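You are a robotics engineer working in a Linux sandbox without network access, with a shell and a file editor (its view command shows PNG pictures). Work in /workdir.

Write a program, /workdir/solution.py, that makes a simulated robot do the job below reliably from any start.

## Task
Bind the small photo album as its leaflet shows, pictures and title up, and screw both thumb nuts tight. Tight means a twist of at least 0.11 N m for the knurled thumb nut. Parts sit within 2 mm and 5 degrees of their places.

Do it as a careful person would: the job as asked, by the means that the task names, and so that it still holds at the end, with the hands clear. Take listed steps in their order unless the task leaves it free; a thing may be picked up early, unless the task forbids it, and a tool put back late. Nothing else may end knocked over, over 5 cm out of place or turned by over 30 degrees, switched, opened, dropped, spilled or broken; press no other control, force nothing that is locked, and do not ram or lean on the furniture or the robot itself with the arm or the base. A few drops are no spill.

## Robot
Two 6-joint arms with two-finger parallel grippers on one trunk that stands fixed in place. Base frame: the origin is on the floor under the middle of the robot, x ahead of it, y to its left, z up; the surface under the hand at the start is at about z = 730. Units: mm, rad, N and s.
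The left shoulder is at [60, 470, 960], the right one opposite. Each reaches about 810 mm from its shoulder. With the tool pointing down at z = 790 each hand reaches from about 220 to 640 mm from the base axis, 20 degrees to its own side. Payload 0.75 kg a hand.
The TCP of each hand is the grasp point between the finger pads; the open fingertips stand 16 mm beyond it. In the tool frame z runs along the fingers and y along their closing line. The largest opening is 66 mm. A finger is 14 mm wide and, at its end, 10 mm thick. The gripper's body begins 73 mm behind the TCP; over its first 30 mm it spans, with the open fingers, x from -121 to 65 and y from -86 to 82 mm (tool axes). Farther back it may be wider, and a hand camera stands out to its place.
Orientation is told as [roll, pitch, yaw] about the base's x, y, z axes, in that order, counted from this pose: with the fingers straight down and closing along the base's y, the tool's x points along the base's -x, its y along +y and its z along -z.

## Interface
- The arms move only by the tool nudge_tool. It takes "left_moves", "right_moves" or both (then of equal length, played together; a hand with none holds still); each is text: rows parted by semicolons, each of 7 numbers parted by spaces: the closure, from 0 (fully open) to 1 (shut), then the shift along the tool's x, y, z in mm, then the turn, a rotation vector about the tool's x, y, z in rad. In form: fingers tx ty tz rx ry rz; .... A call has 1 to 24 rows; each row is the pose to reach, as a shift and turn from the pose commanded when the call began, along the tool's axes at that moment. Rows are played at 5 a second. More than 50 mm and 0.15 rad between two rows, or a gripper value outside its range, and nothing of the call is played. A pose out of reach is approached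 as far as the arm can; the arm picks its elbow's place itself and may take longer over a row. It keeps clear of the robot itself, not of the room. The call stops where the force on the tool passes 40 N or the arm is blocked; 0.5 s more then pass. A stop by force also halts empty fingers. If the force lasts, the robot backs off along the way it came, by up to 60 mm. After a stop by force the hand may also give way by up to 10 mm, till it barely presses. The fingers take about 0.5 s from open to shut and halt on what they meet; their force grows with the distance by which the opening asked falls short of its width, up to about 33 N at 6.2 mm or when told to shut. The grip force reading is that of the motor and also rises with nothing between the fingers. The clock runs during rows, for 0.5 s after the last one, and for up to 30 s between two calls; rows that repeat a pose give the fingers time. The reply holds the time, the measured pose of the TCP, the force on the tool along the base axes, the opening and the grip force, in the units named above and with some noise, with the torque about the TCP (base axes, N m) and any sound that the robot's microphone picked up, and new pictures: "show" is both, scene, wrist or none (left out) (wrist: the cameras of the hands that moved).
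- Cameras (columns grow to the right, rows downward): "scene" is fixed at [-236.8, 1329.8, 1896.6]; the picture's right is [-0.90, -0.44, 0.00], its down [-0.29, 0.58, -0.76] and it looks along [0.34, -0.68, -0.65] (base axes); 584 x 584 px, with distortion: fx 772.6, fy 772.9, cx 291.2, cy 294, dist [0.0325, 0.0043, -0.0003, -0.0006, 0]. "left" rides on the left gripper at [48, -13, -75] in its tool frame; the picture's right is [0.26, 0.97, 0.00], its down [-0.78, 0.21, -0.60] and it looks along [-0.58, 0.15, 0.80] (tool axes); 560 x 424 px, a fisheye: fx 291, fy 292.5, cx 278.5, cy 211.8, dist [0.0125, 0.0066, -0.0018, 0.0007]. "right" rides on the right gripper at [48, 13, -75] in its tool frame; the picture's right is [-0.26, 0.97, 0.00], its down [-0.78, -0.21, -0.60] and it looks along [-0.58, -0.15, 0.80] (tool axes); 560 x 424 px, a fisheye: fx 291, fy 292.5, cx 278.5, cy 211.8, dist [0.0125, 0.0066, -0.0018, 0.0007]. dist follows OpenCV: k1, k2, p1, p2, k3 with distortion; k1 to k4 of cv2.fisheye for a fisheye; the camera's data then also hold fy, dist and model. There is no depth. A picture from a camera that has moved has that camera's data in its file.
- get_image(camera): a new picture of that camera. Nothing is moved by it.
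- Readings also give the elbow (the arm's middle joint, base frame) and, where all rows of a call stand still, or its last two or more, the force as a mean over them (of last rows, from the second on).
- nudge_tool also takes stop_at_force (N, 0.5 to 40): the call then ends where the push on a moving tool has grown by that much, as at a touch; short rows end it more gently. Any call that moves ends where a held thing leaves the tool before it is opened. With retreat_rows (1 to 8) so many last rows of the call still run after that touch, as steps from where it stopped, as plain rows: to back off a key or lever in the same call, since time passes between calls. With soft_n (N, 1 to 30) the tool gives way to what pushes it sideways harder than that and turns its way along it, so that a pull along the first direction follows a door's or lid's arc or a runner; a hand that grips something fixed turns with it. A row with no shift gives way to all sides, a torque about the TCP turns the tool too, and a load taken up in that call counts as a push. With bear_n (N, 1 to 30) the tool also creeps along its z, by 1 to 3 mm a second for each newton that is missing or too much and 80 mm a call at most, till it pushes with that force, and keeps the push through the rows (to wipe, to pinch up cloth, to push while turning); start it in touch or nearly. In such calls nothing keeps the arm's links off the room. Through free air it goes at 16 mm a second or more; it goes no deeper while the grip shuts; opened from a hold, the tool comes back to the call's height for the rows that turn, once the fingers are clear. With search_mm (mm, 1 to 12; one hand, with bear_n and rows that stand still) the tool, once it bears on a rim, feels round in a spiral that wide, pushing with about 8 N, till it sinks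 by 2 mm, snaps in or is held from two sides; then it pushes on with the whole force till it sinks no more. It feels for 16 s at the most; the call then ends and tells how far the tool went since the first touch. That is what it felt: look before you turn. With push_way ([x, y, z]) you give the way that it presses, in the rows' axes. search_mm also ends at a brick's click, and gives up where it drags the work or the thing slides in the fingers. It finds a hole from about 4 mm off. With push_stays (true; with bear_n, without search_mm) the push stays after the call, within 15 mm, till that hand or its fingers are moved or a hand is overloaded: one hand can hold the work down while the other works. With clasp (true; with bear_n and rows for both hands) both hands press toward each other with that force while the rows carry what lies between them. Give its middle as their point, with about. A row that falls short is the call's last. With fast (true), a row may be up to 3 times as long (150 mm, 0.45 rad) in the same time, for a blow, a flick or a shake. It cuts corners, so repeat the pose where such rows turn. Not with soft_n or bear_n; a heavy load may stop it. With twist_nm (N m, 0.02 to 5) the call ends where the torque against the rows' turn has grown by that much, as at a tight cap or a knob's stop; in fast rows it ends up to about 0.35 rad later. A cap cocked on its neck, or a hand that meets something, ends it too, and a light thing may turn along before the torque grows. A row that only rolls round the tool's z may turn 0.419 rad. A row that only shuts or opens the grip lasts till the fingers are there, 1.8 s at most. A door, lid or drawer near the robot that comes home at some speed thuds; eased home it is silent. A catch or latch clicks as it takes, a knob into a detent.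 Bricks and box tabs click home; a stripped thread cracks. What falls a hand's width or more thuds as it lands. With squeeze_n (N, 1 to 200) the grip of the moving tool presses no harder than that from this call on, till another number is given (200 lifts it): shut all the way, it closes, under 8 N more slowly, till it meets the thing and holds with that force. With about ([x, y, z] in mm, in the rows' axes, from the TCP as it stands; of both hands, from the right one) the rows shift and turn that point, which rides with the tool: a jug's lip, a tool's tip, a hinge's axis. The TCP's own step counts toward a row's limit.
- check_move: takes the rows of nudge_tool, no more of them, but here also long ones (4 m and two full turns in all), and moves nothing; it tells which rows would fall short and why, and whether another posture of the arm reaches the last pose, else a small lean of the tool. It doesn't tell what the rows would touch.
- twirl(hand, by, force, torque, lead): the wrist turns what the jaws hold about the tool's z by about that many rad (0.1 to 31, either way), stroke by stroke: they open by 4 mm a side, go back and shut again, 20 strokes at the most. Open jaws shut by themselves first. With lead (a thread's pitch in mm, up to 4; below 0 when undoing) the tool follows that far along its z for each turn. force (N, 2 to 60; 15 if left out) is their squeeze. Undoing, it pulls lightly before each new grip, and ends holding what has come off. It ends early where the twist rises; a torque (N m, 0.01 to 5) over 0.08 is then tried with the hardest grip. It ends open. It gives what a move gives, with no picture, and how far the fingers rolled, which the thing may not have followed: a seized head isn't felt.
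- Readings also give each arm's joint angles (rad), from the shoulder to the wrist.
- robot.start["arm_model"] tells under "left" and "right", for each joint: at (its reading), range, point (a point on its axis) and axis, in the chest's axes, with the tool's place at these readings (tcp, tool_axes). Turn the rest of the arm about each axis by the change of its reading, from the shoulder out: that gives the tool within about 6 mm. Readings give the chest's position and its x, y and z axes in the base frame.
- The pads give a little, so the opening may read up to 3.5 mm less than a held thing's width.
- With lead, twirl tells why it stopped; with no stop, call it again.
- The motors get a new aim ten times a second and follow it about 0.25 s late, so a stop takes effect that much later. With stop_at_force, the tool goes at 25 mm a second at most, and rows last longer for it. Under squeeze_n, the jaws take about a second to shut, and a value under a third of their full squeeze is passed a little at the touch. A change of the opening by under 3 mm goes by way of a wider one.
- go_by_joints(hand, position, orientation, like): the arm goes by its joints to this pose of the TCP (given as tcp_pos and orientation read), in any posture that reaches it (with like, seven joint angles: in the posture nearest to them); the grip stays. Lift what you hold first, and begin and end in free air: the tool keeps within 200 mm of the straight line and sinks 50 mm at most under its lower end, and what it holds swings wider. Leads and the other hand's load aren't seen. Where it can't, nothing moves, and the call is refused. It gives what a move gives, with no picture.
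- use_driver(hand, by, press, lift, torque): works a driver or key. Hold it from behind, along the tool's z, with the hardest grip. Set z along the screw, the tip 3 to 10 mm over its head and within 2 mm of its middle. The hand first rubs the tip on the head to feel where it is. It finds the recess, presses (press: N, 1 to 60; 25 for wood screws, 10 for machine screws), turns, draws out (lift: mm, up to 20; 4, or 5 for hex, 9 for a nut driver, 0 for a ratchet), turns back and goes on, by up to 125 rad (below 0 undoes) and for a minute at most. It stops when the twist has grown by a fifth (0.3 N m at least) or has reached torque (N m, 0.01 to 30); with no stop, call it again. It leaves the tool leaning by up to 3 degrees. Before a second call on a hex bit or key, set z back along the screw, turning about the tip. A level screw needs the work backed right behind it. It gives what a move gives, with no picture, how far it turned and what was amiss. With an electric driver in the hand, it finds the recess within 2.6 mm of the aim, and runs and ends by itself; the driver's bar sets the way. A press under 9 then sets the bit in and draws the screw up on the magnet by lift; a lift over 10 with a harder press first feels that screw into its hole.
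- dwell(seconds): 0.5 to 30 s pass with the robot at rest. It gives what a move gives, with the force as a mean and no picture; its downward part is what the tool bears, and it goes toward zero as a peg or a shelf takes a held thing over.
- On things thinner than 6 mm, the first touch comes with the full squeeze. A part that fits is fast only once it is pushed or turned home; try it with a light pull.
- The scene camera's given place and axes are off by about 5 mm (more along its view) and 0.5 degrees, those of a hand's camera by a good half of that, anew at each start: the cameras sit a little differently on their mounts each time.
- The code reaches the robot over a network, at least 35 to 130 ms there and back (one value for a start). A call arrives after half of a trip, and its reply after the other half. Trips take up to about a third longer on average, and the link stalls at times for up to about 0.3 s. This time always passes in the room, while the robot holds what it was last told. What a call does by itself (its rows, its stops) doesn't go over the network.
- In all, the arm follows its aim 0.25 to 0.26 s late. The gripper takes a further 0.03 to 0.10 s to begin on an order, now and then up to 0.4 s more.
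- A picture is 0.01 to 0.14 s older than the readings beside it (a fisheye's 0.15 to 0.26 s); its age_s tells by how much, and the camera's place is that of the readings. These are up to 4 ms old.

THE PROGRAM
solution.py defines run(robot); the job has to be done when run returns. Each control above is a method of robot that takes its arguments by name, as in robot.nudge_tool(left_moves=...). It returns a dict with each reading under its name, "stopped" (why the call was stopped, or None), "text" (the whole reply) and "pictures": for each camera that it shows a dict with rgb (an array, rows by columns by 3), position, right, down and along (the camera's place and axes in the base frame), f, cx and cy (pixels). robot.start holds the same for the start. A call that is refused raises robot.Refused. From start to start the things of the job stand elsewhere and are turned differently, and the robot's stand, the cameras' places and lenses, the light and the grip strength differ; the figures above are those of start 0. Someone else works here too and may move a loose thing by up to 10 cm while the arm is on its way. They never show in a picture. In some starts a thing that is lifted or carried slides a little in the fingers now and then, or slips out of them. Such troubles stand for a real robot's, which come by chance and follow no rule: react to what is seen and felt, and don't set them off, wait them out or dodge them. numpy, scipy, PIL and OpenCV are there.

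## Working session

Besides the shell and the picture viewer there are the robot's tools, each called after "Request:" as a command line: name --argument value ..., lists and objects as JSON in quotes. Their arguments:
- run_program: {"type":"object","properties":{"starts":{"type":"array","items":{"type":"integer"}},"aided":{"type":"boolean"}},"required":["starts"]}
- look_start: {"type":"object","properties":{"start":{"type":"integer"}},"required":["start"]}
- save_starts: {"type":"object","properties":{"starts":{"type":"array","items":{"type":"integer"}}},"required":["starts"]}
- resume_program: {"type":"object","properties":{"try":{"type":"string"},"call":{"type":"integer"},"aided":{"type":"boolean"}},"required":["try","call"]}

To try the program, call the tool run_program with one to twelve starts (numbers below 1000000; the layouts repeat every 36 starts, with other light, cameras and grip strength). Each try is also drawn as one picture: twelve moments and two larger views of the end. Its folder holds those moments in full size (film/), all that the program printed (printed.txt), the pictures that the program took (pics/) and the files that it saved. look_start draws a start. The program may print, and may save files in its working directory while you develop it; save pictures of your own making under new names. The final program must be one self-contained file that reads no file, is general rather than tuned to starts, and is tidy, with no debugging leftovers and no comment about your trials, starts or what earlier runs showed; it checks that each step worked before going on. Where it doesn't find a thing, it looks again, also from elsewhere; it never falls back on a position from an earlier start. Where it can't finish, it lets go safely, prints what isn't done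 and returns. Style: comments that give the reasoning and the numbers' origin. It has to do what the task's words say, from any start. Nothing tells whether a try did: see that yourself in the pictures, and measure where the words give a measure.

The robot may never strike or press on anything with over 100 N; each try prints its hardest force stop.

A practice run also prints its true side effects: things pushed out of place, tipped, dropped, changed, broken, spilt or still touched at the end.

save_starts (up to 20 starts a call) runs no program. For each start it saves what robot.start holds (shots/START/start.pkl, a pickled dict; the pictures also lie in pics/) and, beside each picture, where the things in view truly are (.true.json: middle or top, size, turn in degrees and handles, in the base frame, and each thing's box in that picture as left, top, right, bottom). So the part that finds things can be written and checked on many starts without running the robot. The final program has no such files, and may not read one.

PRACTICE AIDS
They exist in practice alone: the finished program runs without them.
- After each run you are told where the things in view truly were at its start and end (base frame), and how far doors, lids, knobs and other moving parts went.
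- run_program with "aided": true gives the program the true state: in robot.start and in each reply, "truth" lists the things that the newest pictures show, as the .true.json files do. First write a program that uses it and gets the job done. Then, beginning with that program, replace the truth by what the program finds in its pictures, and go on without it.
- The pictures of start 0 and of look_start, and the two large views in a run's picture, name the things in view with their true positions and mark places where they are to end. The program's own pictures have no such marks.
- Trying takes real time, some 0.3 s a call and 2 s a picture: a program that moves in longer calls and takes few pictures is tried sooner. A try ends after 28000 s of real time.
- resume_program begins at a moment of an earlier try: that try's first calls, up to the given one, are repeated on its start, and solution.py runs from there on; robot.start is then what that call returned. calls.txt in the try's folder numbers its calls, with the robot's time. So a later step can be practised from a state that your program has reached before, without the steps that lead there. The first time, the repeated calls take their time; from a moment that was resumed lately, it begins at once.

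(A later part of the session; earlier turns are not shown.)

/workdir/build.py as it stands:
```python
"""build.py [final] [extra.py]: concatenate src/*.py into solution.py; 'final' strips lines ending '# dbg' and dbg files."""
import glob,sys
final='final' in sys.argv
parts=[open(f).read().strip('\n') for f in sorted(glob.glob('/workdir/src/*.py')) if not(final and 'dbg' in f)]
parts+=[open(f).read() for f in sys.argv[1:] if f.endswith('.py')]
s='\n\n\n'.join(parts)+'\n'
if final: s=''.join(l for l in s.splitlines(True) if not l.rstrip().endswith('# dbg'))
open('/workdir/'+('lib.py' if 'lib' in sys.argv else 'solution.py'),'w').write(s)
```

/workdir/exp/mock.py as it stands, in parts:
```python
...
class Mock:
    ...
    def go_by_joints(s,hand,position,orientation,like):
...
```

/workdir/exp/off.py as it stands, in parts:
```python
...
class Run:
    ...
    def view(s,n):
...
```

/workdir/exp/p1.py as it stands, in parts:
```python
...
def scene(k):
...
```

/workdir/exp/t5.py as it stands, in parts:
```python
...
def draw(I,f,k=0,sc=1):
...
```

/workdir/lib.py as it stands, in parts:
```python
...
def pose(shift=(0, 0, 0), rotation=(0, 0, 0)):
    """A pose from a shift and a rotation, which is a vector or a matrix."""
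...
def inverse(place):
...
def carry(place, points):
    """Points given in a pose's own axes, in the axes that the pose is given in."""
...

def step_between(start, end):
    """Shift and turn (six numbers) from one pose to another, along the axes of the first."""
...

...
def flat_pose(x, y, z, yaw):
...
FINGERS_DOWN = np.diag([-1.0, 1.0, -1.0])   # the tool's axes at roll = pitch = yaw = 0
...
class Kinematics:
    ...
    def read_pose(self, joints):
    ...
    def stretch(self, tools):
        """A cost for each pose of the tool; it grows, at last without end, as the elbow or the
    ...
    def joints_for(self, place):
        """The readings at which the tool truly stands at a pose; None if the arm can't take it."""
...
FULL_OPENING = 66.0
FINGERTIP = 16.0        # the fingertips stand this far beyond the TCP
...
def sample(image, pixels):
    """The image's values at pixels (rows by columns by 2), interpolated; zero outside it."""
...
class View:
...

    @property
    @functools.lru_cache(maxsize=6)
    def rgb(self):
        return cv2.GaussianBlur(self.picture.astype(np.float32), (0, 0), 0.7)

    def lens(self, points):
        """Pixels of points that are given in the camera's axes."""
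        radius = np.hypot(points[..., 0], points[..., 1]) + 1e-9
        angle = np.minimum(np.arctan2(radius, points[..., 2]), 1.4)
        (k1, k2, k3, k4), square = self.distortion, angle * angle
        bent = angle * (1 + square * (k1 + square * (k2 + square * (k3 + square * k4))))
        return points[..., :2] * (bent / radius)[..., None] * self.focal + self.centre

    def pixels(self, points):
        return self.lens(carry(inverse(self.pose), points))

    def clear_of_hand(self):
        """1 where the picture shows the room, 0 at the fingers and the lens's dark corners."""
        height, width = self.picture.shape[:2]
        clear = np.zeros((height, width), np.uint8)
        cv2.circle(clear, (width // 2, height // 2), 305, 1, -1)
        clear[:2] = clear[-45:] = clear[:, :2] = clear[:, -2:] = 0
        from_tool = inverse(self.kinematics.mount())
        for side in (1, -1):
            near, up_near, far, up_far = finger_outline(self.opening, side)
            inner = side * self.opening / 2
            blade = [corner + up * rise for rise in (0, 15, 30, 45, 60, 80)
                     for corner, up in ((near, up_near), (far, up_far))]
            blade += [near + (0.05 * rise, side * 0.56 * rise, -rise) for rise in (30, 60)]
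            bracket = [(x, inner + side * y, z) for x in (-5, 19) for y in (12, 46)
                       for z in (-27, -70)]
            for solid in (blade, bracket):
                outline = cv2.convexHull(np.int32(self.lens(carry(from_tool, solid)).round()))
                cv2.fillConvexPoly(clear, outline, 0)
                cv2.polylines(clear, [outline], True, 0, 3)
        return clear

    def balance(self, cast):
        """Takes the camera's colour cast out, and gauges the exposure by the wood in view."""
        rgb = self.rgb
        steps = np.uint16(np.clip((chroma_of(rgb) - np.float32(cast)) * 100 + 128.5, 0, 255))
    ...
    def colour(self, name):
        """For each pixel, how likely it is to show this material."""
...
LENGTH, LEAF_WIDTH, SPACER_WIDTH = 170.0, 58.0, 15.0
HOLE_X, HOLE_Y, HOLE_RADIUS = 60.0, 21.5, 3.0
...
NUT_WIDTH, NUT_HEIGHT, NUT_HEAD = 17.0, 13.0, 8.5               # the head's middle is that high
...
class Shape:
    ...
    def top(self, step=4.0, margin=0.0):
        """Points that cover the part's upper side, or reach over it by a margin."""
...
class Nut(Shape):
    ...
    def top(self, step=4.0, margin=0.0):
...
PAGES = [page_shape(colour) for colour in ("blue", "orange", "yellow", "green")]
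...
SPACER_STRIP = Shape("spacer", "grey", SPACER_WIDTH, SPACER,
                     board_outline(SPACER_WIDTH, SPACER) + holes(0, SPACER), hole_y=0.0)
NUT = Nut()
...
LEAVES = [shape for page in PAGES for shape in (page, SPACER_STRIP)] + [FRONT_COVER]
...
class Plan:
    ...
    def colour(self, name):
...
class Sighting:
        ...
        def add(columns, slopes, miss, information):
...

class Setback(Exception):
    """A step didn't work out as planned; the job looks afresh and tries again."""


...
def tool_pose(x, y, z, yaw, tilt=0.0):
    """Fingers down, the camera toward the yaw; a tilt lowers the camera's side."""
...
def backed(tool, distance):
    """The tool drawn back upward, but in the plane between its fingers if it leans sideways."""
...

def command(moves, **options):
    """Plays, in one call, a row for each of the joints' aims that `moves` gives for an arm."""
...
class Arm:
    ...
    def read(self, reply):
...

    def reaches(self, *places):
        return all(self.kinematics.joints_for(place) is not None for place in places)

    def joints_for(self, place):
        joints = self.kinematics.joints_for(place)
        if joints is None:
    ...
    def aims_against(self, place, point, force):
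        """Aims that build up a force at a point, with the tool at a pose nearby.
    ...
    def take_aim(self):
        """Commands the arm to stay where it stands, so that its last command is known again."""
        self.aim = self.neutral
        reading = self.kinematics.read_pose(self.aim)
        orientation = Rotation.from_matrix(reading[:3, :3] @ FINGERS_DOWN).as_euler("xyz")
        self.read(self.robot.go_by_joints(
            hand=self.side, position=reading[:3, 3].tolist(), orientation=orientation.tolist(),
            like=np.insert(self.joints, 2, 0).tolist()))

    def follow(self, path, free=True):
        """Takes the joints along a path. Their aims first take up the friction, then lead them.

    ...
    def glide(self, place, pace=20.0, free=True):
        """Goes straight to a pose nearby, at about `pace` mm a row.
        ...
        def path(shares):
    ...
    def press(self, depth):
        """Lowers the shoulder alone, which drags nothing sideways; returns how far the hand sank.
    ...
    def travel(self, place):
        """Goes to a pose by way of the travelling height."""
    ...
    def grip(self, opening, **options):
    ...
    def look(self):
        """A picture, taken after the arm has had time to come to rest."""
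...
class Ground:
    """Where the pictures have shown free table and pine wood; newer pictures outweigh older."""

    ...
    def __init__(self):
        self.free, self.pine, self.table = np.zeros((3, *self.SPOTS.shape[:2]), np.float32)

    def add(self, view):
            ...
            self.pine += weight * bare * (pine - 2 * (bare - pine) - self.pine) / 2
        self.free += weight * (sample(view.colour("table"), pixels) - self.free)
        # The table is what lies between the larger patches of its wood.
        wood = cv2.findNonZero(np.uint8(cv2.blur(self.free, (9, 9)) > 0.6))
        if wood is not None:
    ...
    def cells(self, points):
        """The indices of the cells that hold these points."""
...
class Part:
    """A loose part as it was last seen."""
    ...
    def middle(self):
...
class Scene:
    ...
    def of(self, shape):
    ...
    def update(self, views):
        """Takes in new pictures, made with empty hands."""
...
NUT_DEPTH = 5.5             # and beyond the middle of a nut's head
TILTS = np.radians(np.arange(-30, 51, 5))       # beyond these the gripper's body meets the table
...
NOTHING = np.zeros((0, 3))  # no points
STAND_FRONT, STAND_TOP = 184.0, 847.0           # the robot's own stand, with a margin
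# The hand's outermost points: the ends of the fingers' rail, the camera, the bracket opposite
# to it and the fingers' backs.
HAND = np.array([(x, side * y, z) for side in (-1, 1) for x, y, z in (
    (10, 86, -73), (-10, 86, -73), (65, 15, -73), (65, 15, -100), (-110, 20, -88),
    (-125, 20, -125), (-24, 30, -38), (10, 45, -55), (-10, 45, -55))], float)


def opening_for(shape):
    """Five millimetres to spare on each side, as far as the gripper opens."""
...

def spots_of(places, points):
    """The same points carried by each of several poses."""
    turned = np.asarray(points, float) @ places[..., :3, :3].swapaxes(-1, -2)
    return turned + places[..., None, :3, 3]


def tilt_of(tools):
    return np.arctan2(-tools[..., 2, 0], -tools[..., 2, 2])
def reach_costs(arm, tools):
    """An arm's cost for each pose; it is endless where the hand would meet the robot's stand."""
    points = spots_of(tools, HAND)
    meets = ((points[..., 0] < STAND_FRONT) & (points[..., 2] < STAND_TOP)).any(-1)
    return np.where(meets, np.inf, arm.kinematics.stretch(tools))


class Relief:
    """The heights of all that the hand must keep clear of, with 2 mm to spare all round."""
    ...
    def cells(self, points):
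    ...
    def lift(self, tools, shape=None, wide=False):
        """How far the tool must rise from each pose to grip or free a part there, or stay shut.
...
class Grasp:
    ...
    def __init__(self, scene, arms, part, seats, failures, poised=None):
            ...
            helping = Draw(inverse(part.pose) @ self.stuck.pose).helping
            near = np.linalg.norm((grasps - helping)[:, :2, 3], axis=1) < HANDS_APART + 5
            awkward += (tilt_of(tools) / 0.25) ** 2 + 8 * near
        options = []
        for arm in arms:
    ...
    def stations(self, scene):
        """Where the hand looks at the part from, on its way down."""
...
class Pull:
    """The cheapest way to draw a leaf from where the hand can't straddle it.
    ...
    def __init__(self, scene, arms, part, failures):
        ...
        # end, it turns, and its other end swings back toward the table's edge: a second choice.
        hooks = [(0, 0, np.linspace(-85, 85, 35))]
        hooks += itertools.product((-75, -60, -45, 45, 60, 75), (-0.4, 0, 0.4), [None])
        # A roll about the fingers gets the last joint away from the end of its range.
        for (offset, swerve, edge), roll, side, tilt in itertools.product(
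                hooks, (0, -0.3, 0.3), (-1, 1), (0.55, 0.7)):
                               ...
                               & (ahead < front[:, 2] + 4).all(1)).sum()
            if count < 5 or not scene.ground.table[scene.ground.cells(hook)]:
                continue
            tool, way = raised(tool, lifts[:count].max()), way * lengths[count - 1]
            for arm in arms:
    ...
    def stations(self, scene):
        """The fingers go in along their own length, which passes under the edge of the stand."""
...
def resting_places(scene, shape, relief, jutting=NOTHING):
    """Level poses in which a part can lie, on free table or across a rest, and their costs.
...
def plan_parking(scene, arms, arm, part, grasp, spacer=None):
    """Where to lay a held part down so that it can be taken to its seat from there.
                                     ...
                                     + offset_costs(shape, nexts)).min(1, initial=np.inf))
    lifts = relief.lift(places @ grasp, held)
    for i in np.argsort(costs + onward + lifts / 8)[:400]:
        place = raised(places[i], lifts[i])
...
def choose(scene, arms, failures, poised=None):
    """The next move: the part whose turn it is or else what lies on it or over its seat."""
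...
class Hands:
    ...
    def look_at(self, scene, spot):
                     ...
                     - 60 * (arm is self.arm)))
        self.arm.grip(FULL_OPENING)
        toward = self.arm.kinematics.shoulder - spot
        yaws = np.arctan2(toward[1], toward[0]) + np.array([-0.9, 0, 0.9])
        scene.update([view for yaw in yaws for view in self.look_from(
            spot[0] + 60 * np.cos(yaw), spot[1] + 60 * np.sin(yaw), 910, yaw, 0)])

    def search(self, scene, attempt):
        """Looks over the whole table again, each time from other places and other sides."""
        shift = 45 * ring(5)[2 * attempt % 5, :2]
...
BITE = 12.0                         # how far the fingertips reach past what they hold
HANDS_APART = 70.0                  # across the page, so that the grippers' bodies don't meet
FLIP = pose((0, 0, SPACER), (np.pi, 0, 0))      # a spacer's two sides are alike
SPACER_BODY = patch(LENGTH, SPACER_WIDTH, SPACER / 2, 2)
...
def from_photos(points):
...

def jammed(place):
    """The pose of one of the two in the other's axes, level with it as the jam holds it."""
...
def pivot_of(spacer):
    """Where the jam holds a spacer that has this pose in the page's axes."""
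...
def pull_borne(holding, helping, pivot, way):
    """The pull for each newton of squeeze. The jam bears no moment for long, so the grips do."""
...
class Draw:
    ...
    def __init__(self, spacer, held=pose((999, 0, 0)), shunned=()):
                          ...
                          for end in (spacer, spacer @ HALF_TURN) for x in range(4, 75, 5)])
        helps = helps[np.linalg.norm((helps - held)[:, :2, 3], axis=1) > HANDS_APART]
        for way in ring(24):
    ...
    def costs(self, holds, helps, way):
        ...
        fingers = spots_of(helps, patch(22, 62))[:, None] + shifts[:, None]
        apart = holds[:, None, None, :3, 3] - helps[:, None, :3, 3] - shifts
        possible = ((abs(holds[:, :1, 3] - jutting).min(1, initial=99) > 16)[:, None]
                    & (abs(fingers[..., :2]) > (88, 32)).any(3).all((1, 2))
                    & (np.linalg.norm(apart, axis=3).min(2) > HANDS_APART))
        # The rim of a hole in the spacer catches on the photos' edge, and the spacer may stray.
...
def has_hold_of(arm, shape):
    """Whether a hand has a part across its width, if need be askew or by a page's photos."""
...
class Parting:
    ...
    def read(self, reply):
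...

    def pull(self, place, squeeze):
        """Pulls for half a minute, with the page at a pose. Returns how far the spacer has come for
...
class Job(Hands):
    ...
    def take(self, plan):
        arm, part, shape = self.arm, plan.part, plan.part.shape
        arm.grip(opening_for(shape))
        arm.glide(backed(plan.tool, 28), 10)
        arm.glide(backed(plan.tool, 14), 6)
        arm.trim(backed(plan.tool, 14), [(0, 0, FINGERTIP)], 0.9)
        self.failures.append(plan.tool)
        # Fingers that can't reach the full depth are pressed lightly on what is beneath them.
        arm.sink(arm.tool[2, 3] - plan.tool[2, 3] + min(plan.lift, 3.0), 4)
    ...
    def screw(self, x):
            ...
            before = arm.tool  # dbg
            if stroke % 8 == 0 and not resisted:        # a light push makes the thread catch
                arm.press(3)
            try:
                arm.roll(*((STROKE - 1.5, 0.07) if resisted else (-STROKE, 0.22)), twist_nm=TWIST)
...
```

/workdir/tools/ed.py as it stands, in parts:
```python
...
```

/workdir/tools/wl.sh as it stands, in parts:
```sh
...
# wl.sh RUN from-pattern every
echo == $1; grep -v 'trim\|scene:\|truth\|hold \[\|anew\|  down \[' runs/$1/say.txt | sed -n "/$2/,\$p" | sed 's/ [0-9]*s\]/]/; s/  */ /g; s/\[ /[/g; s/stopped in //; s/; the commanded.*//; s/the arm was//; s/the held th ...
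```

```bash
cd /workdir; PYTHONPATH=tools python - <<'EOF'
from ed import *
# --- arm
sub('g_arm','''    def reaches(self, *places):
        return all(self.kinematics.joints_for(place) is not None for place in places)
''','''    def reaches(self, *places):
        """Whether the arm takes these poses. The robot shuns its stand as it reads them."""
        return all(joints is not None and not meets_stand(self.kinematics.read_pose(joints))
                   for joints in map(self.kinematics.joints_for, places))
''')
sub('g_arm','''        self.aim = self.neutral
        reading = self.kinematics.read_pose(self.aim)
        orientation = Rotation.from_matrix(reading[:3, :3] @ FINGERS_DOWN).as_euler("xyz")
        self.read(self.robot.go_by_joints(
            hand=self.side, position=reading[:3, 3].tolist(), orientation=orientation.tolist(),
            like=np.insert(self.joints, 2, 0).tolist()))
''','''        aim = self.neutral
        reading = self.kinematics.read_pose(aim)
        orientation = Rotation.from_matrix(reading[:3, :3] @ FINGERS_DOWN).as_euler("xyz")
        with contextlib.suppress(self.robot.Refused):       # as it is with the other hand close by
            self.read(self.robot.go_by_joints(
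                hand=self.side, position=reading[:3, 3].tolist(), orientation=orientation.tolist(),
                like=np.insert(self.joints, 2, 0).tolist()))
            self.aim = aim
''')
# --- stand model goes before the arms
sub('i_planning','''STAND_FRONT, STAND_TOP = 184.0, 847.0           # the robot's own stand, with a margin
# The hand's outermost points: the ends of the fingers' rail, the camera, the bracket opposite
# to it and the fingers' backs.
HAND = np.array([(x, side * y, z) for side in (-1, 1) for x, y, z in (
    (10, 86, -73), (-10, 86, -73), (65, 15, -73), (65, 15, -100), (-110, 20, -88),
    (-125, 20, -125), (-24, 30, -38), (10, 45, -55), (-10, 45, -55))], float)
''','')
sub('i_planning','''def spots_of(places, points):
    """The same points carried by each of several poses."""
    turned = np.asarray(points, float) @ places[..., :3, :3].swapaxes(-1, -2)
    return turned + places[..., None, :3, 3]


''','')
sub('a_geometry','''def step_between(start, end):''','''def spots_of(places, points):
    """The same points carried by each of several poses."""
    turned = np.asarray(points, float) @ places[..., :3, :3].swapaxes(-1, -2)
    return turned + places[..., None, :3, 3]


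def step_between(start, end):''')
sub('i_planning','''    points = spots_of(tools, HAND)
    meets = ((points[..., 0] < STAND_FRONT) & (points[..., 2] < STAND_TOP)).any(-1)
    return np.where(meets, np.inf, arm.kinematics.stretch(tools))
''','''    return np.where(meets_stand(tools), np.inf, arm.kinematics.stretch(tools))
''')
sub('g_arm','''

class Setback(Exception):''','''
STAND_FRONT, STAND_TOP = 185.0, 847.0       # the robot's own stand, with the 10 mm that it keeps
# The hand's outermost points: the ends of the fingers' rail, the camera, the bracket opposite
# to it and the fingers' backs.
HAND = np.array([(x, side * y, z) for side in (-1, 1) for x, y, z in (
    (10, 86, -73), (-10, 86, -73), (65, 15, -73), (65, 15, -100), (-110, 20, -88),
    (-125, 20, -125), (-24, 30, -38), (10, 45, -55), (-10, 45, -55))], float)


class Setback(Exception):''')
sub('g_arm','''def command(moves, **options):''','''def meets_stand(tools):
    points = spots_of(tools, HAND)
    return ((points[..., 0] < STAND_FRONT) & (points[..., 2] < STAND_TOP)).any(-1)


def command(moves, **options):''')
# --- failures
sub('k_job','''        self.arm.grip(FULL_OPENING)
        far, near = plan.stations(self.scene)
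        self.arm.travel(far)
        views = [self.arm.look()]
        self.arm.glide(near)
''','''        self.arm.grip(FULL_OPENING)
        far, near = plan.stations(self.scene)
        self.failures.append(plan.tool)     # until the hand has got there
        self.arm.travel(far)
        views = [self.arm.look()]
        self.arm.glide(near)
        self.failures.pop()
''')
sub('k_job','''        arm.grip(opening_for(shape))
        arm.glide(backed(plan.tool, 28), 10)''','''        self.failures.append(plan.tool)     # until the part is in the air
        arm.grip(opening_for(shape))
        arm.glide(backed(plan.tool, 28), 10)''')
sub('k_job','''        self.failures.append(plan.tool)
        # Fingers that can't''','''        # Fingers that can't''')
# --- screwing
sub('k_job','''            if stroke % 8 == 0 and not resisted:        # a light push makes the thread catch
                arm.press(3)
''','''            # A light push makes the thread catch, and keeps the album from rising out of its jig.
            arm.press(3)
''')
# --- nut parking
sub('i_planning','''    lifts = relief.lift(places @ grasp, held)
''','''    if shape is NUT:    # it may fall over, and must then be taken at a steep tilt over its head
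        for yaw in (0, np.pi):
            tools = places @ tool_pose(0, 0, NUT_HEAD, yaw, 0.75) @ pose((0, 0, NUT_DEPTH - FINGERTIP))
            reach = np.min([reach_costs(other, tools) for other in arms], 0)
            onward += np.minimum(reach + relief.lift(tools, NUT) / 3, 3)
    lifts = relief.lift(places @ grasp, held)
''')
# --- mailer
sub('h_scene','''    """Where the pictures have shown free table and pine wood; newer pictures outweigh older."""''',
 '''    """Where the pictures have shown free table, pine wood and the flat pink mailer, which isn't
    part of the job. Newer pictures outweigh older."""''')
sub('h_scene','''        self.free, self.pine, self.table = np.zeros((3, *self.SPOTS.shape[:2]), np.float32)''',
'''        self.free, self.pine, self.mailer, self.table = np.zeros((4, *self.SPOTS.shape[:2]), "f")''')
sub('h_scene','''        self.free += weight * (sample(view.colour("table"), pixels) - self.free)
''','''        self.free += weight * (sample(view.colour("table"), pixels) - self.free)
        self.mailer += weight * (sample(view.colour("pink"), pixels) - self.mailer)
''')
sub('i_planning','''            if count < 5 or not scene.ground.table[scene.ground.cells(hook)]:
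                continue
''','''            if count < 5 or not ground.table[ground.cells(hook)]:
                continue
            # The mailer slides away before a leaf, so the pull ends soon after it gets there.
            half_leaf = carry(place, [(x, -side * half, 0) for x in edge if x * offset >= 0])
            mailer = ground.mailer[ground.cells(half_leaf + lengths[:, None, None] * way)] > 0.5
            count = min(count, max(5, 2 + np.cumprod(mailer.sum(1) < 2).sum()))
''')
sub('i_planning','''        hooks = [(0, 0, np.linspace(-85, 85, 35))]
        hooks += itertools.product((-75, -60, -45, 45, 60, 75), (-0.4, 0, 0.4), [None])
''','''        hooks = [(0, 0), *itertools.product((-75, -60, -45, 45, 60, 75), (-0.4, 0, 0.4))]
        edge, ground = np.linspace(-LENGTH / 2, LENGTH / 2, 35), scene.ground
''')
sub('i_planning','for (offset, swerve, edge), roll, side, tilt in','for (offset, swerve), roll, side, tilt in')
# --- parting
sub('jj_parting','''HANDS_APART = 70.0                  # across the page, so that the grippers' bodies don't meet
''','''HANDS_APART = (70.0, 82.0)          # along and across the page; any closer, the robot swerves
''')
sub('jj_parting','''def jammed(place):''','''def room_between(holding, helping, shifts=0):
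    """The distance between the hands at a page, as a multiple of the least that will do."""
    apart = holding[..., :3, 3] - helping[..., :3, 3] - shifts
    return np.linalg.norm(apart[..., :2] / HANDS_APART, axis=-1)


def jammed(place):''')
sub('jj_parting','helps = helps[np.linalg.norm((helps - held)[:, :2, 3], axis=1) > HANDS_APART]','helps = helps[room_between(held, helps) > 1]')
sub('jj_parting','''        apart = holds[:, None, None, :3, 3] - helps[:, None, :3, 3] - shifts
''','')
sub('jj_parting','(np.linalg.norm(apart, axis=3).min(2) > HANDS_APART))','(room_between(holds[:, None, None], helps[:, None], shifts).min(2) > 1))')
sub('i_planning','''            near = np.linalg.norm((grasps - helping)[:, :2, 3], axis=1) < HANDS_APART + 5
            awkward += (tilt_of(tools) / 0.25) ** 2 + 8 * near
''','''            awkward += (tilt_of(tools) / 0.25) ** 2 + 8 * (room_between(grasps, helping) < 1.07)
''')
between('jj_parting','    def pull(self, place, squeeze):',None,'''    @property
    def is_apart(self):
        """The parts' twist in the jaws may feign 20 mm of the way; and one may have sprung out."""
        return self.clearance > 30 or not (has_hold_of(self.holder, PAGES[0])
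                                           and has_hold_of(self.helper, SPACER_STRIP))

    def pull(self, place, squeeze, least, seconds):
        """Pulls as hard as the grips bear, or with the `least` force, and with the page at a pose.

        Returns how far the spacer has come for each newton.
        """
        holder, helper, pivot = self.holder, self.helper, pivot_of(self.spacer)
        holding, helping = inverse(self.hold), self.spacer @ FLIP @ inverse(self.grip)
        newtons = max(least, squeeze * pull_borne(holding, helping, pivot, self.draw.way))
        way, point = place[:3, :3] @ self.draw.way, carry(place, pivot)
        command({holder: holder.aims_against(place @ holding, point, -newtons * way),
                 helper: helper.aims_against(place @ helping, point, newtons * way)})
        now = self.read(holder.robot.dwell(seconds=seconds))
        step = (now - self.spacer)[:3, 3] * (1, 1, 0)
        self.spacer = pose(step) @ self.spacer
        tension = np.subtract(*(arm.last[arm.side + "_wrist_force"] for arm in (holder, helper)))  # dbg
        say('  pull', show(now)[[0, 1, 2, 5]], (from_photos(carry(now, SPACER_BODY)) == 0).sum(), round(self.clearance), 'F %.0f' % newtons, (place[:3, :3].T @ tension / 2).round(), holder.opening, helper.opening)  # dbg
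        return step @ self.draw.way / newtons

    def work(self):
        """Goes on till the hands are apart, and returns True; or till the spacer stalls."""
        holder, helper = self.holder, self.helper
        helper.grip(SPACER_WIDTH + 23)
        helper.travel(self.page @ self.draw.helping @ pose((0, 0, -90)))
        self.take_spacer()
        self.take_page()
        peek(self)  # dbg
        place, squeeze, paces = self.page, min(holder.squeeze, helper.squeeze), []
        # In half a minute a newton draws the spacer by 0.05 to 0.16 mm.
        while not self.is_apart and (len(paces) < 5 or np.mean(paces[-4:]) > 0.012):
            paces.append(self.pull(place, squeeze, 8 * (self.clearance > 5), 30))
            if len(paces) % 12 == 0 or paces[-1] > 0.5: peek(self)  # dbg
        # The arms' own friction can stall even a spacer that is free. A short tug tells.
        while not self.is_apart and self.pull(place, squeeze, 14, 0.5) > 0.3:
            pass
        peek(self)  # dbg
        return self.is_apart
''')
EOF
python build.py lib; cd exp; python w7.py
```

```text
19 cost 49 [-0.5   0.87] 56 H -12.0 s -9 [-71.  53.] F/30 18 15
19 cost 49 [-0.5   0.87] 56 H -12.0 s -9 [-71.  53.] F/30 18 16
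19 cost 46 [-0.5   0.87] 52 H -12.0 s -9 [-69.  55.] F/30 18 16
20 cost 108 [1. 0.] 48 H -18.0 s 49 [ 76. -55.] F/30 8 6
20 cost 107 [1. 0.] 48 H -18.0 s 49 [ 73. -55.] F/30 8 6
20 cost 98 [1. 0.] 48 H -18.0 s 44 [ 73. -51.] F/30 9 6
24 cost 133 [1. 0.] 44 H -18.0 s 44 [74. 49.] F/30 8 6
24 cost 129 [1. 0.] 44 H -18.0 s 44 [76. 49.] F/30 8 6
24 cost 135 [1. 0.] 44 H -18.0 s 44 [75. 49.] F/30 8 6
27 cost 161 [-1.  0.] 28 H 24.0 s -74 [-109.  -25.] F/30 14 11
27 cost 143 [-0.97 -0.26] 40 H 24.0 s -74 [-111.  -25.] F/30 18 14
27 cost 154 [-0.97 -0.26] 40 H 24.0 s -74 [-109.  -24.] F/30 18 14
28 cost 100 [ 0.5  -0.87] 36 H 12.0 s 44 [ 24. -82.] F/30 10 9
28 cost 92 [ 0.5  -0.87] 32 H 12.0 s 44 [ 26. -84.] F/30 9 9
28 cost 99 [ 0.5  -0.87] 36 H 12.0 s 44 [ 26. -81.] F/30 10 10
32 cost 40 [-0.71  0.71] 44 H 54.0 s -34 [-23.  64.] F/30 18 18
32 cost 39 [-0.71  0.71] 40 H 54.0 s -34 [-21.  65.] F/30 18 18
32 cost 40 [-0.71  0.71] 44 H 54.0 s -34 [-25.  64.] F/30 18 18
33 cost 22 [0.71 0.71] 16 H -54.0 s 4 [11. 76.] F/30 18 18
33 cost 22 [0.71 0.71] 16 H -48.0 s 4 [12. 75.] F/30 18 18
33 cost 22 [0.71 0.71] 16 H -48.0 s 4 [11. 75.] F/30 18 18
```

```bash
cd /workdir; PYTHONPATH=tools python - <<'EOF'
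from ed import *
sub('jj_parting','''        while not self.is_apart and (len(paces) < 5 or np.mean(paces[-4:]) > 0.012):
            paces.append(self.pull(place, squeeze, 8 * (self.clearance > 5), 30))
            if len(paces) % 12 == 0 or paces[-1] > 0.5: peek(self)  # dbg
''','''        for _ in range(100):
            paces.append(self.pull(place, squeeze, 8 * (self.clearance > 5), 30))
            if len(paces) % 12 == 0 or paces[-1] > 0.5: peek(self)  # dbg
            if self.is_apart or len(paces) > 4 and np.mean(paces[-4:]) < 0.012:
                break
''')
EOF
python build.py lib; grep -H "anew Pull" runs/03[45]*/say.txt runs/029*/say.txt runs/026*/say.txt | sed 's/runs\///; s/\/say.txt//' | cut -c1-200
cat > exp/s2.py <<'EOF'
import sys; sys.path.insert(0,'/workdir/exp')
from off import *
name,a,b,x,y=sys.argv[1],*map(int,sys.argv[2:6])
R=Run(name); sc=R.scene; sc.update(R.views(0,54))
for v in R.views(55,b): sc.ground.add(v)
sc.parts=[p for p in sc.parts if p.shape is NUT]
sc.update(R.views(a,b)); tell(sc)
part=min(sc.of(SPACER_STRIP),key=lambda p:np.linalg.norm(p.middle[:2]-(x,y)))
P=Pull(sc,R.arms,part,[]); print(describe(P),show(P.tool))
g=sc.ground; im=np.uint8(np.dstack([g.pine,g.free,g.mailer]).clip(0,1)*255)
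for p in sc.parts: im[g.cells(carry(p.pose,p.shape.top(1)))]=128
for t in np.linspace(0,1,20): im[g.cells(carry(P.tool,(0,0,16))+t*P.way)]=255
cv2.imwrite('/tmp/%s.png'%name,cv2.resize(im[::-1],None,fx=2,fy=2,interpolation=0))
g.mailer[:]=0; print('without',describe(Pull(sc,R.arms,part,[])))
EOF
cd exp; python s2.py 035_start67 270 277 226 468; python s2.py 034_start38 410 415 235 366; cd ..; python tools/m.py /tmp/a.png 2 1.0 /tmp/035_start67.png /tmp/034_start38.png
```

```text
034_start38:[415 80s]   anew Pull spacer left cost 9.0 at [235.1 366.1 742.2 -10.1   9.7 102.3] n179 off 0 tilt 32 ask -10 [87.95 19.1   0.  ]
034_start44:[392 88s]   anew Pull spacer left cost 10.0 at [196.9 322.1 727.2  -9.8   1.3  78.5] n162 off 58 tilt 30 ask -12 [ 88.18 -17.98   0.  ]
034_start53:[105 45s]   anew Pull spacer left cost 9.0 at [215.2 368.2 745.1  -1.8   0.4  97.1] n165 off 0 tilt 32 ask -0 [19.84  2.49  0.  ]
034_start53:[111 48s]   anew Pull spacer left cost 8.4 at [214.9 367.5 745.1 -11.    0.6  97.5] n174 off 75 tilt 30 ask -8 [ 86.78 -23.87   0.  ]
034_start53:[117 51s]   anew Pull spacer left cost 7.8 at [214.6 368.1 745.5 -13.    0.6  97.4] n169 off 73 tilt 32 ask 4 [ 86.71 -24.12   0.  ]
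034_start57:[409 76s]   anew Pull spacer left cost 7.5 at [225.7 388.7 745.2 -11.8   0.6  83.8] n177 off -2 tilt 30 ask -12 [89.47 -9.72  0.  ]
035_start59:[348 70s]   anew Pull green page right cost 17.8 at [ 621.8 -221.9  744.7   29.3   -4.8   97.2] n131 off -76 tilt 30 ask -0 [-17.3  -10.04  -0.  ]
035_start59:[406 79s]   anew Pull spacer left cost 10.0 at [593.4 189.2 738.1  21.3   5.1  60.7] n179 off 73 tilt 32 ask -4 [-89.44  10.01  -0.  ]
035_start61:[227 68s]   anew Pull spacer right cost 7.5 at [198.2 -39.5 727.8  -1.8  -0.3  92.2] n156 off -75 tilt 32 ask 0 [89.93  3.53  0.  ]
035_start61:[251 76s]   anew Pull spacer left cost 7.6 at [194.4 274.9 728.3  -1.1   0.1 101.8] n171 off 75 tilt 32 ask -0 [88.09 18.42  0.  ]
035_start61:[350 94s]   anew Pull spacer left cost 8.0 at [231.5 364.1 744.4 -11.1   0.3  96.4] n187 off 0 tilt 32 ask -0 [89.44 10.02  0.  ]
035_start61:[510 115s]   anew Pull spacer right cost 10.7 at [219.2 -45.6 728.5  -2.2  -0.1 139.7] n85 off 73 tilt 32 ask 1 [17.85  9.02  0.  ]
035_start61:[524 120s]   anew Pull spacer right cost 10.7 at [218.6 -45.3 728.3  -2.8   0.2 139.7] n97 off 73 tilt 32 ask 1 [17.85  9.01  0.  ]
035_start61:[590 142s]   anew Pull spacer right cost 10.7 at [218.8 -45.3 730.8  -2.5   0.9 139.4] n115 off 73 tilt 32 ask 0 [17.9   8.91  0.  ]
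035_start61:[596 144s]   anew Pull spacer right cost 10.7 at [218.1 -45.9 730.1  -2.6   0.9 140.1] n154 off 73 tilt 32 ask 0 [17.79  9.15  0.  ]
035_start67:[277 58s]   anew Pull spacer left cost 9.3 at [226.7 468.9 727.4  -1.7   0.5  76.8] n166 off -47 tilt 32 ask 0 [ 72.73 -53.01   0.  ]
035_start71:[253 57s]   anew Pull spacer left cost 7.9 at [239.2 -65.4 731.1 -15.4  -0.2  83.4] n152 off 43 tilt 32 ask -6 [86.37 25.31  0.  ]
035_start71:[336 71s]   anew Pull yellow page left cost 13.8 at [453.2 161.2 727.5  -1.6   0.2 134. ] n333 off 75 tilt 32 ask 0 [-43.16 -41.68  -0.  ]
029_start22:[299 49s]   anew Pull spacer left cost 7.3 at [529.2 257.  725.   -0.7  -0.5 147.2] n189 off -0 tilt 32 ask -0 [-29.76 -46.25  -0.  ]
029_start29:[433 64s]   anew Pull spacer left cost 7.9 at [253.1 117.7 728.8  -2.2   0.4  92.3] n179 off -62 tilt 32 ask 0 [ 84.24 -31.68   0.  ]
029_start31:[284 49s]   anew Pull spacer left cost 9.4 at [226.  468.3 727.3 -11.7   0.4  76.6] n175 off -62 tilt 32 ask 4 [ 72.5  -53.33   0.  ]
029_start35:[213 47s]   anew Pull spacer left cost 7.9 at [238.  -65.2 730.  -14.    0.3  83.6] n166 off 43 tilt 32 ask -6 [86.27 25.65  0.  ]
026_start13:[330 58s]   anew Pull spacer left cost 8.6 at [257.1 226.  731.3  -5.    0.7  99.3] n182 off -45 tilt 32 ask -1 [78.95 12.93  0.  ]
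026_start13:[338 60s]   anew Pull spacer left cost 8.6 at [255.8 226.1 730.6 -12.9   0.3  99.5] n174 off -45 tilt 32 ask -0 [78.9  13.23  0.  ]
026_start5:[429 67s]   anew Pull spacer left cost 6.1 at [247.3 385.  744.6 -11.6  -0.7  81.6] n189 off -75 tilt 32 ask 1 [ 79.13 -11.74   0.  ]
026_start7:[112 41s]   anew Pull spacer left cost 5.9 at [202.  299.5 729.9 -11.9   0.2  91.1] n185 off 45 tilt 32 ask -0 [79.98  1.58  0.  ]
026_start7:[238 57s]   anew Pull spacer left cost 6.1 at [243.2 365.6 744.5 -13.   -0.4  96.7] n174 off 73 tilt 32 ask 5 [ 76.83 -22.3    0.  ]
026_start9:[381 88s]   anew Pull spacer left cost 7.9 at [206.8 400.6 740.9   2.1   8.5 115.3] n166 off 73 tilt 32 ask -9 [79.93  3.29  0.  ]
  scene: spa [226, 469, 727, -13, 1, 77] n168; thu [547, -122, 728, -3, -1, 0] n116; thu [332, -81, 729, 1, -3, 0] n81 | rests [[468, 112, 90], [301, 377, 2]]
Pull spacer left cost 11.6 at [225.7 469.3 727.3 -12.7   0.8  77.1] n168 off -77 tilt 40 ask 4 [ 24.3 -17.6   0. ] [229.2 543.5 744.  180.   40.1 -35.9]
without Pull spacer left cost 9.4 at [225.7 469.3 727.3 -12.7   0.8  77.1] n168 off -77 tilt 40 ask 4 [ 72.9 -52.7   0. ]
  scene: spa [235, 364, 742, -11, 7, 100] n177; thu [223, -113, 729, 1, -2, 0] n100; thu [359, -136, 733, -22, -14, 3] n72 | rests [[456, -10, 86], [278, 304, 0]]
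Pull spacer left cost 9.0 at [235.4 364.  742.3 -11.2   7.1  99.8] n177 off 73 tilt 32 ask -2 [ 87.7 -20.4   0. ] [232.9 287.1 766.4 180.   31.5 -13.1]
without Pull spacer left cost 9.0 at [235.4 364.  742.3 -11.2   7.1  99.8] n177 off 73 tilt 32 ask -2 [ 87.7 -20.4   0. ]
```

View /tmp/a.png

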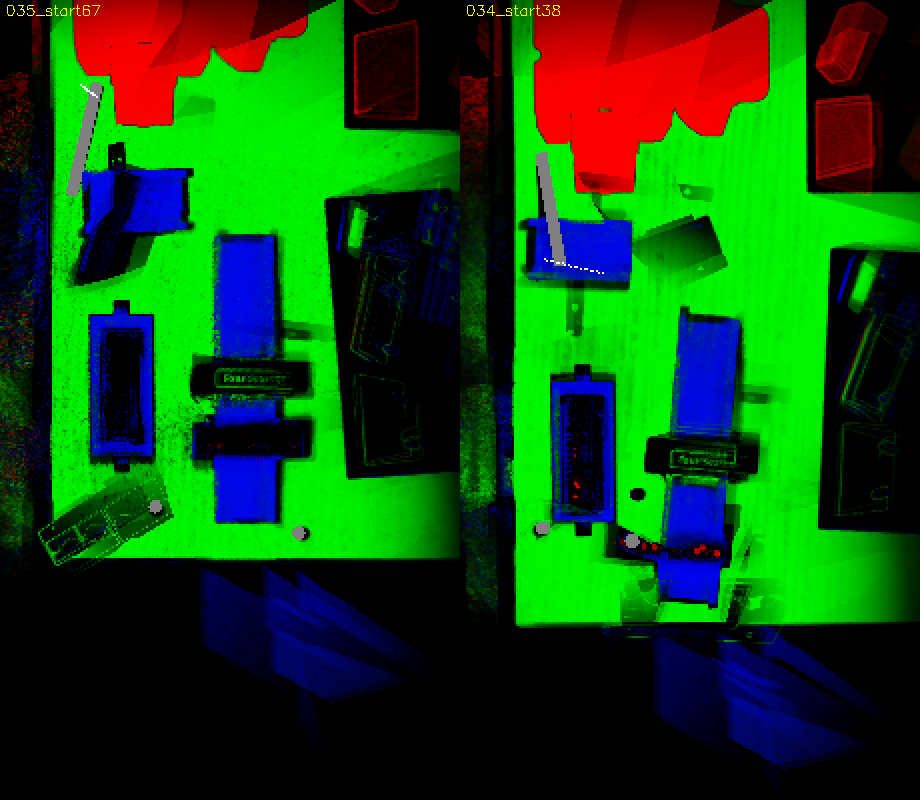

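```bash
cd /workdir; cat > exp/s3.py <<'EOF'
import sys; sys.path.insert(0,'/workdir/exp')
from off import *
import time
R=Run('035_start348'); sc=R.scene; sc.update(R.views(0,54))
for v in R.views(600,841): sc.ground.add(v)
sc.parts=[p for p in sc.parts if p.shape is NUT]; sc.stacked=list(LEAVES); sc.nutted={HOLE_X:True}
sc.update(R.views(836,841)); sc.parts=[min(sc.parts,key=lambda p:np.linalg.norm(p.middle[:2]-(308,-122)))]; tell(sc)
part=sc.parts[0]; start=part.pose
for yaw0 in range(0,360,45):
  part.pose=pose(start[:3,3],(0,0,np.radians(yaw0)))@pose(rotation=start[:3,:3]); out=[]
  for k in range(4):
    plan=choose(sc,R.arms,[])
    if plan is None: out.append('NONE'); break
    out.append('%s%.0f t%.0f'%(plan.arm.side[0],plan.cost,np.degrees(tilt_of(plan.tool))))
    if plan.direct: break
    hold=inverse(plan.tool)@part.pose; g=inverse(hold)
    g=tool_pose(0,0,NUT_HEAD+1.5,0,np.clip(tilt_of(g),TILTS[0],TILTS[-1]))@pose(-carry(hold,(0,0,NUT_HEAD)))
    t=time.time(); place=plan_parking(sc,R.arms,plan.arm,part,g)
    nut=place@g@hold; lean=np.arccos(nut[2,2]); out.append('-> %s lean %.0f (%.1fs)'%(show(place)[[0,1,5]],np.degrees(lean),time.time()-t))
    if lean<0.55: part.pose=place
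    else:
        a=np.arctan2(nut[1,2],nut[0,2]); part.pose=flat_pose(*place[:2,3],738.5,a)@pose(rotation=(0,np.pi/2,0))@pose((0,0,-3))
  print(yaw0,' '.join(out))
EOF
cd exp; python s3.py
```

```text
  scene: thu [636, -109, 731, -2, 1, 0] n115 | rests [[200, 401, 177]]
0 r5 t30 -> [316. -88. 150.] lean 1 (0.6s) l1 t10
45 r5 t30 -> [316. -88. -30.] lean 2 (0.5s) l1 t10
90 r5 t30 -> [316. -88. -30.] lean 2 (0.4s) l1 t10
135 r5 t-30 -> [316. -88. 150.] lean 1 (0.5s) l1 t10
180 r5 t-30 -> [316. -88. 150.] lean 0 (0.5s) l1 t10
225 r5 t30 -> [316. -88. 150.] lean 2 (0.5s) l1 t10
270 r5 t30 -> [316. -88. -30.] lean 2 (0.6s) l1 t10
315 r5 t30 -> [316. -88. 150.] lean 1 (0.5s) l1 t10
```

```bash
cd /workdir/exp; python - <<'EOF'
s=open('s3.py').read()
s=s.replace("for v in R.views(600,841): sc.ground.add(v)\n","tell(sc)\n").replace("sc.update(R.views(836,841)); sc.parts=[min(sc.parts,key=lambda p:np.linalg.norm(p.middle[:2]-(308,-122)))]; tell(sc)","sc.parts=[Part(NUT,flat_pose(308,-123,738.5,np.radians(-131.5))@pose(rotation=(0,np.pi/2,0)))]; sc.parts[0].support=50")
open('s3.py','w').write(s)
EOF
python s3.py | cut -c1-400; grep -n "scene:" ../runs/035_start348/say.txt | cut -c1-700 | head -3
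```

```text
  scene: blu [534, 237, 740, -3, -3, 90] n377; spa [316, 395, 745, 6, 1, 84] n309; spa [283, 476, 740, -1, 8, 87] n281; spa [527, 297, 745, -6, 0, 160] n270; spa [404, 386, 744, -2, 1, 84] n202; ora [403, -84, 739, 0, -6, 3] n462; yel [425, 431, 745, 2, -10, 159] n311; gre [531, 16, 747, 0, 0, -2] n543; fro [534, 106, 746, -1, 0, -2] n561; thu [636, -109, 731, -2, 1, 0] n115; thu [302, -131, 730, 
0 r24 t10 -> [292. -52. 135.] lean 50 (0.4s) r13 t35 -> [292. -52. 135.] lean 25 (0.3s) l0 t5
45 r8 t50 -> [292. -52. 135.] lean 10 (0.3s) l0 t5
90 r8 t-30 -> [292. -52. -45.] lean 10 (0.5s) l0 t5
135 r8 t-30 -> [292. -52. -45.] lean 10 (0.4s) l0 t5
180 r14 t-10 -> [292. -52. -45.] lean 30 (0.5s) l0 t5
225 r10 t45 -> [292. -52. 135.] lean 15 (0.3s) l0 t5
270 r8 t50 -> [292. -52. 135.] lean 10 (0.5s) l0 t5
315 r16 t35 -> [292. -52. 135.] lean 25 (0.5s) l0 t5
4:[54 30s]   scene: blu [534, 237, 740, -3, -3, 90] n377; spa [316, 394, 745, 5, 0, 84] n312; spa [283, 476, 740, -1, 8, 87] n281; spa [527, 297, 745, -6, 0, 160] n270; spa [404, 386, 744, -2, 1, 84] n202; ora [403, -84, 739, 0, -6, 3] n462; yel [425, 431, 745, 2, -10, 159] n311; gre [531, 16, 747, 0, 0, -2] n543; fro [534, 106, 746, -1, 0, -2] n563; thu [636, -109, 731, -2, 1, 0] n115; thu [302, -131, 730, -8, 8, -1] n99 | rests [[536, 106, 90], [337, 394, 174]]
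14:[89 39s]   scene: blu [536, 194, 746, 0, 0, 165] n394; spa [477, 204, 747, 1, -1, -126] n174; spa [316, 394, 745, 5, 0, 84] n312; spa [283, 476, 740, -1, 8, 87] n281; spa [404, 386, 744, -2, 1, 84] n202; ora [403, -84, 739, 0, -6, 3] n462; yel [424, 430, 746, 2, -10, 160] n311; gre [531, 17, 746, 0, 0, -2] n543; fro [533, 106, 747, 0, 0, -2] n323; thu [636, -109, 731, -2, 1, 0] n115; thu [302, -131, 730, -8, 8, -1] n99 | rests [[536, 106, 90], [339, 394, 174]]
72:[235 60s]   scene: blu [580, 452, 741, 0, 0, -90] n266; spa [381, 138, 747, 7, 11, 24] n168; spa [316, 394, 745, 5, 0, 84] n312; spa [283, 476, 740, -1, 8, 87] n281; spa [404, 386, 744, -2, 1, 84] n202; ora [403, -84, 739, 0, -6, 3] n462; yel [424, 429, 746, 2, -11, 160] n311; gre [531, 17, 747, -1, 0, -2] n543; fro [534, 106, 746, 0, 0, -2] n394; thu [636, -109, 731, -2, 1, 0] n115; thu [302, -131, 730, -8, 8, -1] n99 | rests [[535, 105, 88], [339, 394, 174]]
```

```bash
cd /workdir; PYTHONPATH=tools python - <<'EOF'
from ed import *
sub('i_planning','''        for yaw in (0, np.pi):
            tools = places @ tool_pose(0, 0, NUT_HEAD, yaw, 0.75) @ pose((0, 0, NUT_DEPTH - FINGERTIP))
            reach = np.min([reach_costs(other, tools) for other in arms], 0)
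''','''        for yaw in (0, np.pi):
            tools = places @ tool_pose(0, 0, NUT_HEAD, yaw, 0.8) @ pose((0, 0, -10))
            # It may also roll some way toward the stand.
            reach = np.min([reach_costs(other, pose((-30, 0, 0)) @ tools) for other in arms], 0)
''')
EOF
python build.py lib; cd exp; python s3.py | tail -8| cut -c1-400
```

```text
0 r24 t10 -> [280. -52. 150.] lean 50 (0.5s) r20 t15 -> [280. -52. 150.] lean 45 (0.5s) r20 t15 -> [280. -52. 150.] lean 45 (0.5s) r20 t15 -> [280. -52. 150.] lean 45 (0.3s)
45 r8 t50 -> [280. -52. 150.] lean 10 (0.4s) l0 t5
90 r8 t-30 -> [280. -52. -30.] lean 10 (0.3s) l0 t5
135 r8 t-30 -> [280. -52. -30.] lean 10 (0.4s) l0 t5
180 r14 t-10 -> [280. -52. -30.] lean 30 (0.3s) l0 t5
225 r10 t45 -> [280. -52. 150.] lean 15 (0.3s) l0 t5
270 r8 t50 -> [280. -52. 150.] lean 10 (0.3s) l0 t5
315 r16 t35 -> [280. -52. 150.] lean 25 (0.4s) l0 t5
```

```bash
cd /workdir/exp; cat > s4.py <<'EOF'
exec(open('s3.py').read().split('for yaw0')[0])
relief=Relief(sc,part); places,costs=resting_places(sc,NUT,relief); print(len(places), show(sc.jig))
g=tool_pose(0,0,NUT_HEAD+1.5,0,TILTS[0])@pose((0,0,-10))
c2=costs+reach_costs(R.arms[1],places@g); o=np.argsort(c2)[:4000]; print(np.isfinite(c2).sum(), places[o,:2,3].min(0),places[o,:2,3].max(0),c2[o][[0,-1]])
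rows=[]
for yaw in (0,np.pi):
    tools=places@tool_pose(0,0,NUT_HEAD,yaw,0.8)@pose((0,0,-10))
    rows+=[np.min([reach_costs(a,pose((-30,0,0))@tools) for a in R.arms],0),relief.lift(tools,NUT)]
rows=np.array(rows); tot=c2+rows[0]+rows[2]+(rows[1]+rows[3])/3
for i in np.argsort(tot)[:8]: print(show(places[i]),c2[i],rows[:,i])
tot=c2+rows[0]+rows[1]/3
for i in np.argsort(tot)[:5]: print(show(places[i]),c2[i],rows[:,i])
EOF
python s4.py | tail -16
```

```text
  scene: blu [534, 237, 740, -3, -3, 90] n377; spa [316, 395, 745, 6, 1, 84] n309; spa [283, 476, 740, -1, 8, 87] n281; spa [527, 297, 745, -6, 0, 160] n270; spa [404, 386, 744, -2, 1, 84] n202; ora [403, -84, 739, 0, -6, 3] n462; yel [425, 431, 745, 2, -10, 159] n311; gre [531, 16, 747, 0, 0, -2] n543; fro [534, 106, 746, -1, 0, -2] n561; thu [636, -109, 731, -2, 1, 0] n115; thu [302, -131, 730, -8, 8, -1] n99 | rests [[536, 106, 90], [337, 394, 174]]
15168 [340.2  99.1 744.    0.   -0.  -89.9]
776 [ 256. -136.] [784. 620.] [1.2 inf]
[ 472. -136.  730.    0.   -0.  -45.] 2.4690790370864457 [0.  0.7 0.  0.7]
[ 472. -136.  730.    0.   -0.  135.] 2.5950329073802747 [0.  0.7 0.  0.7]
[ 472. -136.  730.    0.   -0.  120.] 2.4690790370864457 [0.2 0.7 0.  0.7]
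[ 472. -136.  730.    0.   -0.  -30.] 2.4690790370864457 [0.4 0.7 0.  0.7]
[ 472. -136.  730.    0.   -0.  -60.] 2.6481674439120484 [0.  0.7 0.2 0.7]
[ 508. -136.  730.    0.   -0.  -45.] 2.681537059609163 [0.4 0.7 0.  0.8]
[ 508. -136.  730.    0.   -0.  120.] 2.7105265012331854 [0.4 0.7 0.  0.7]
[ 472. -136.  730.    0.   -0.  150.] 2.845217631560677 [0.  0.7 0.4 0.7]
[292. -40. 730.   0.  -0. -60.] 1.6609353809705796 [ 0.2  0.7  inf 23.1]
[292. -52. 730.   0.  -0. -60.] 1.7238274884906541 [ 0.2  0.7  inf 23.1]
[400. -28. 730.   0.  -0. -45.] 1.9824980647051262 [ 0.   0.7  6.9 25.7]
[292. -76. 730.   0.  -0. -60.] 1.8619286127011556 [ 0.1  0.7  inf 23.1]
[292. -88. 730.   0.  -0. -60.] 1.900581164211736 [ 0.1  0.7  inf 23.1]
```

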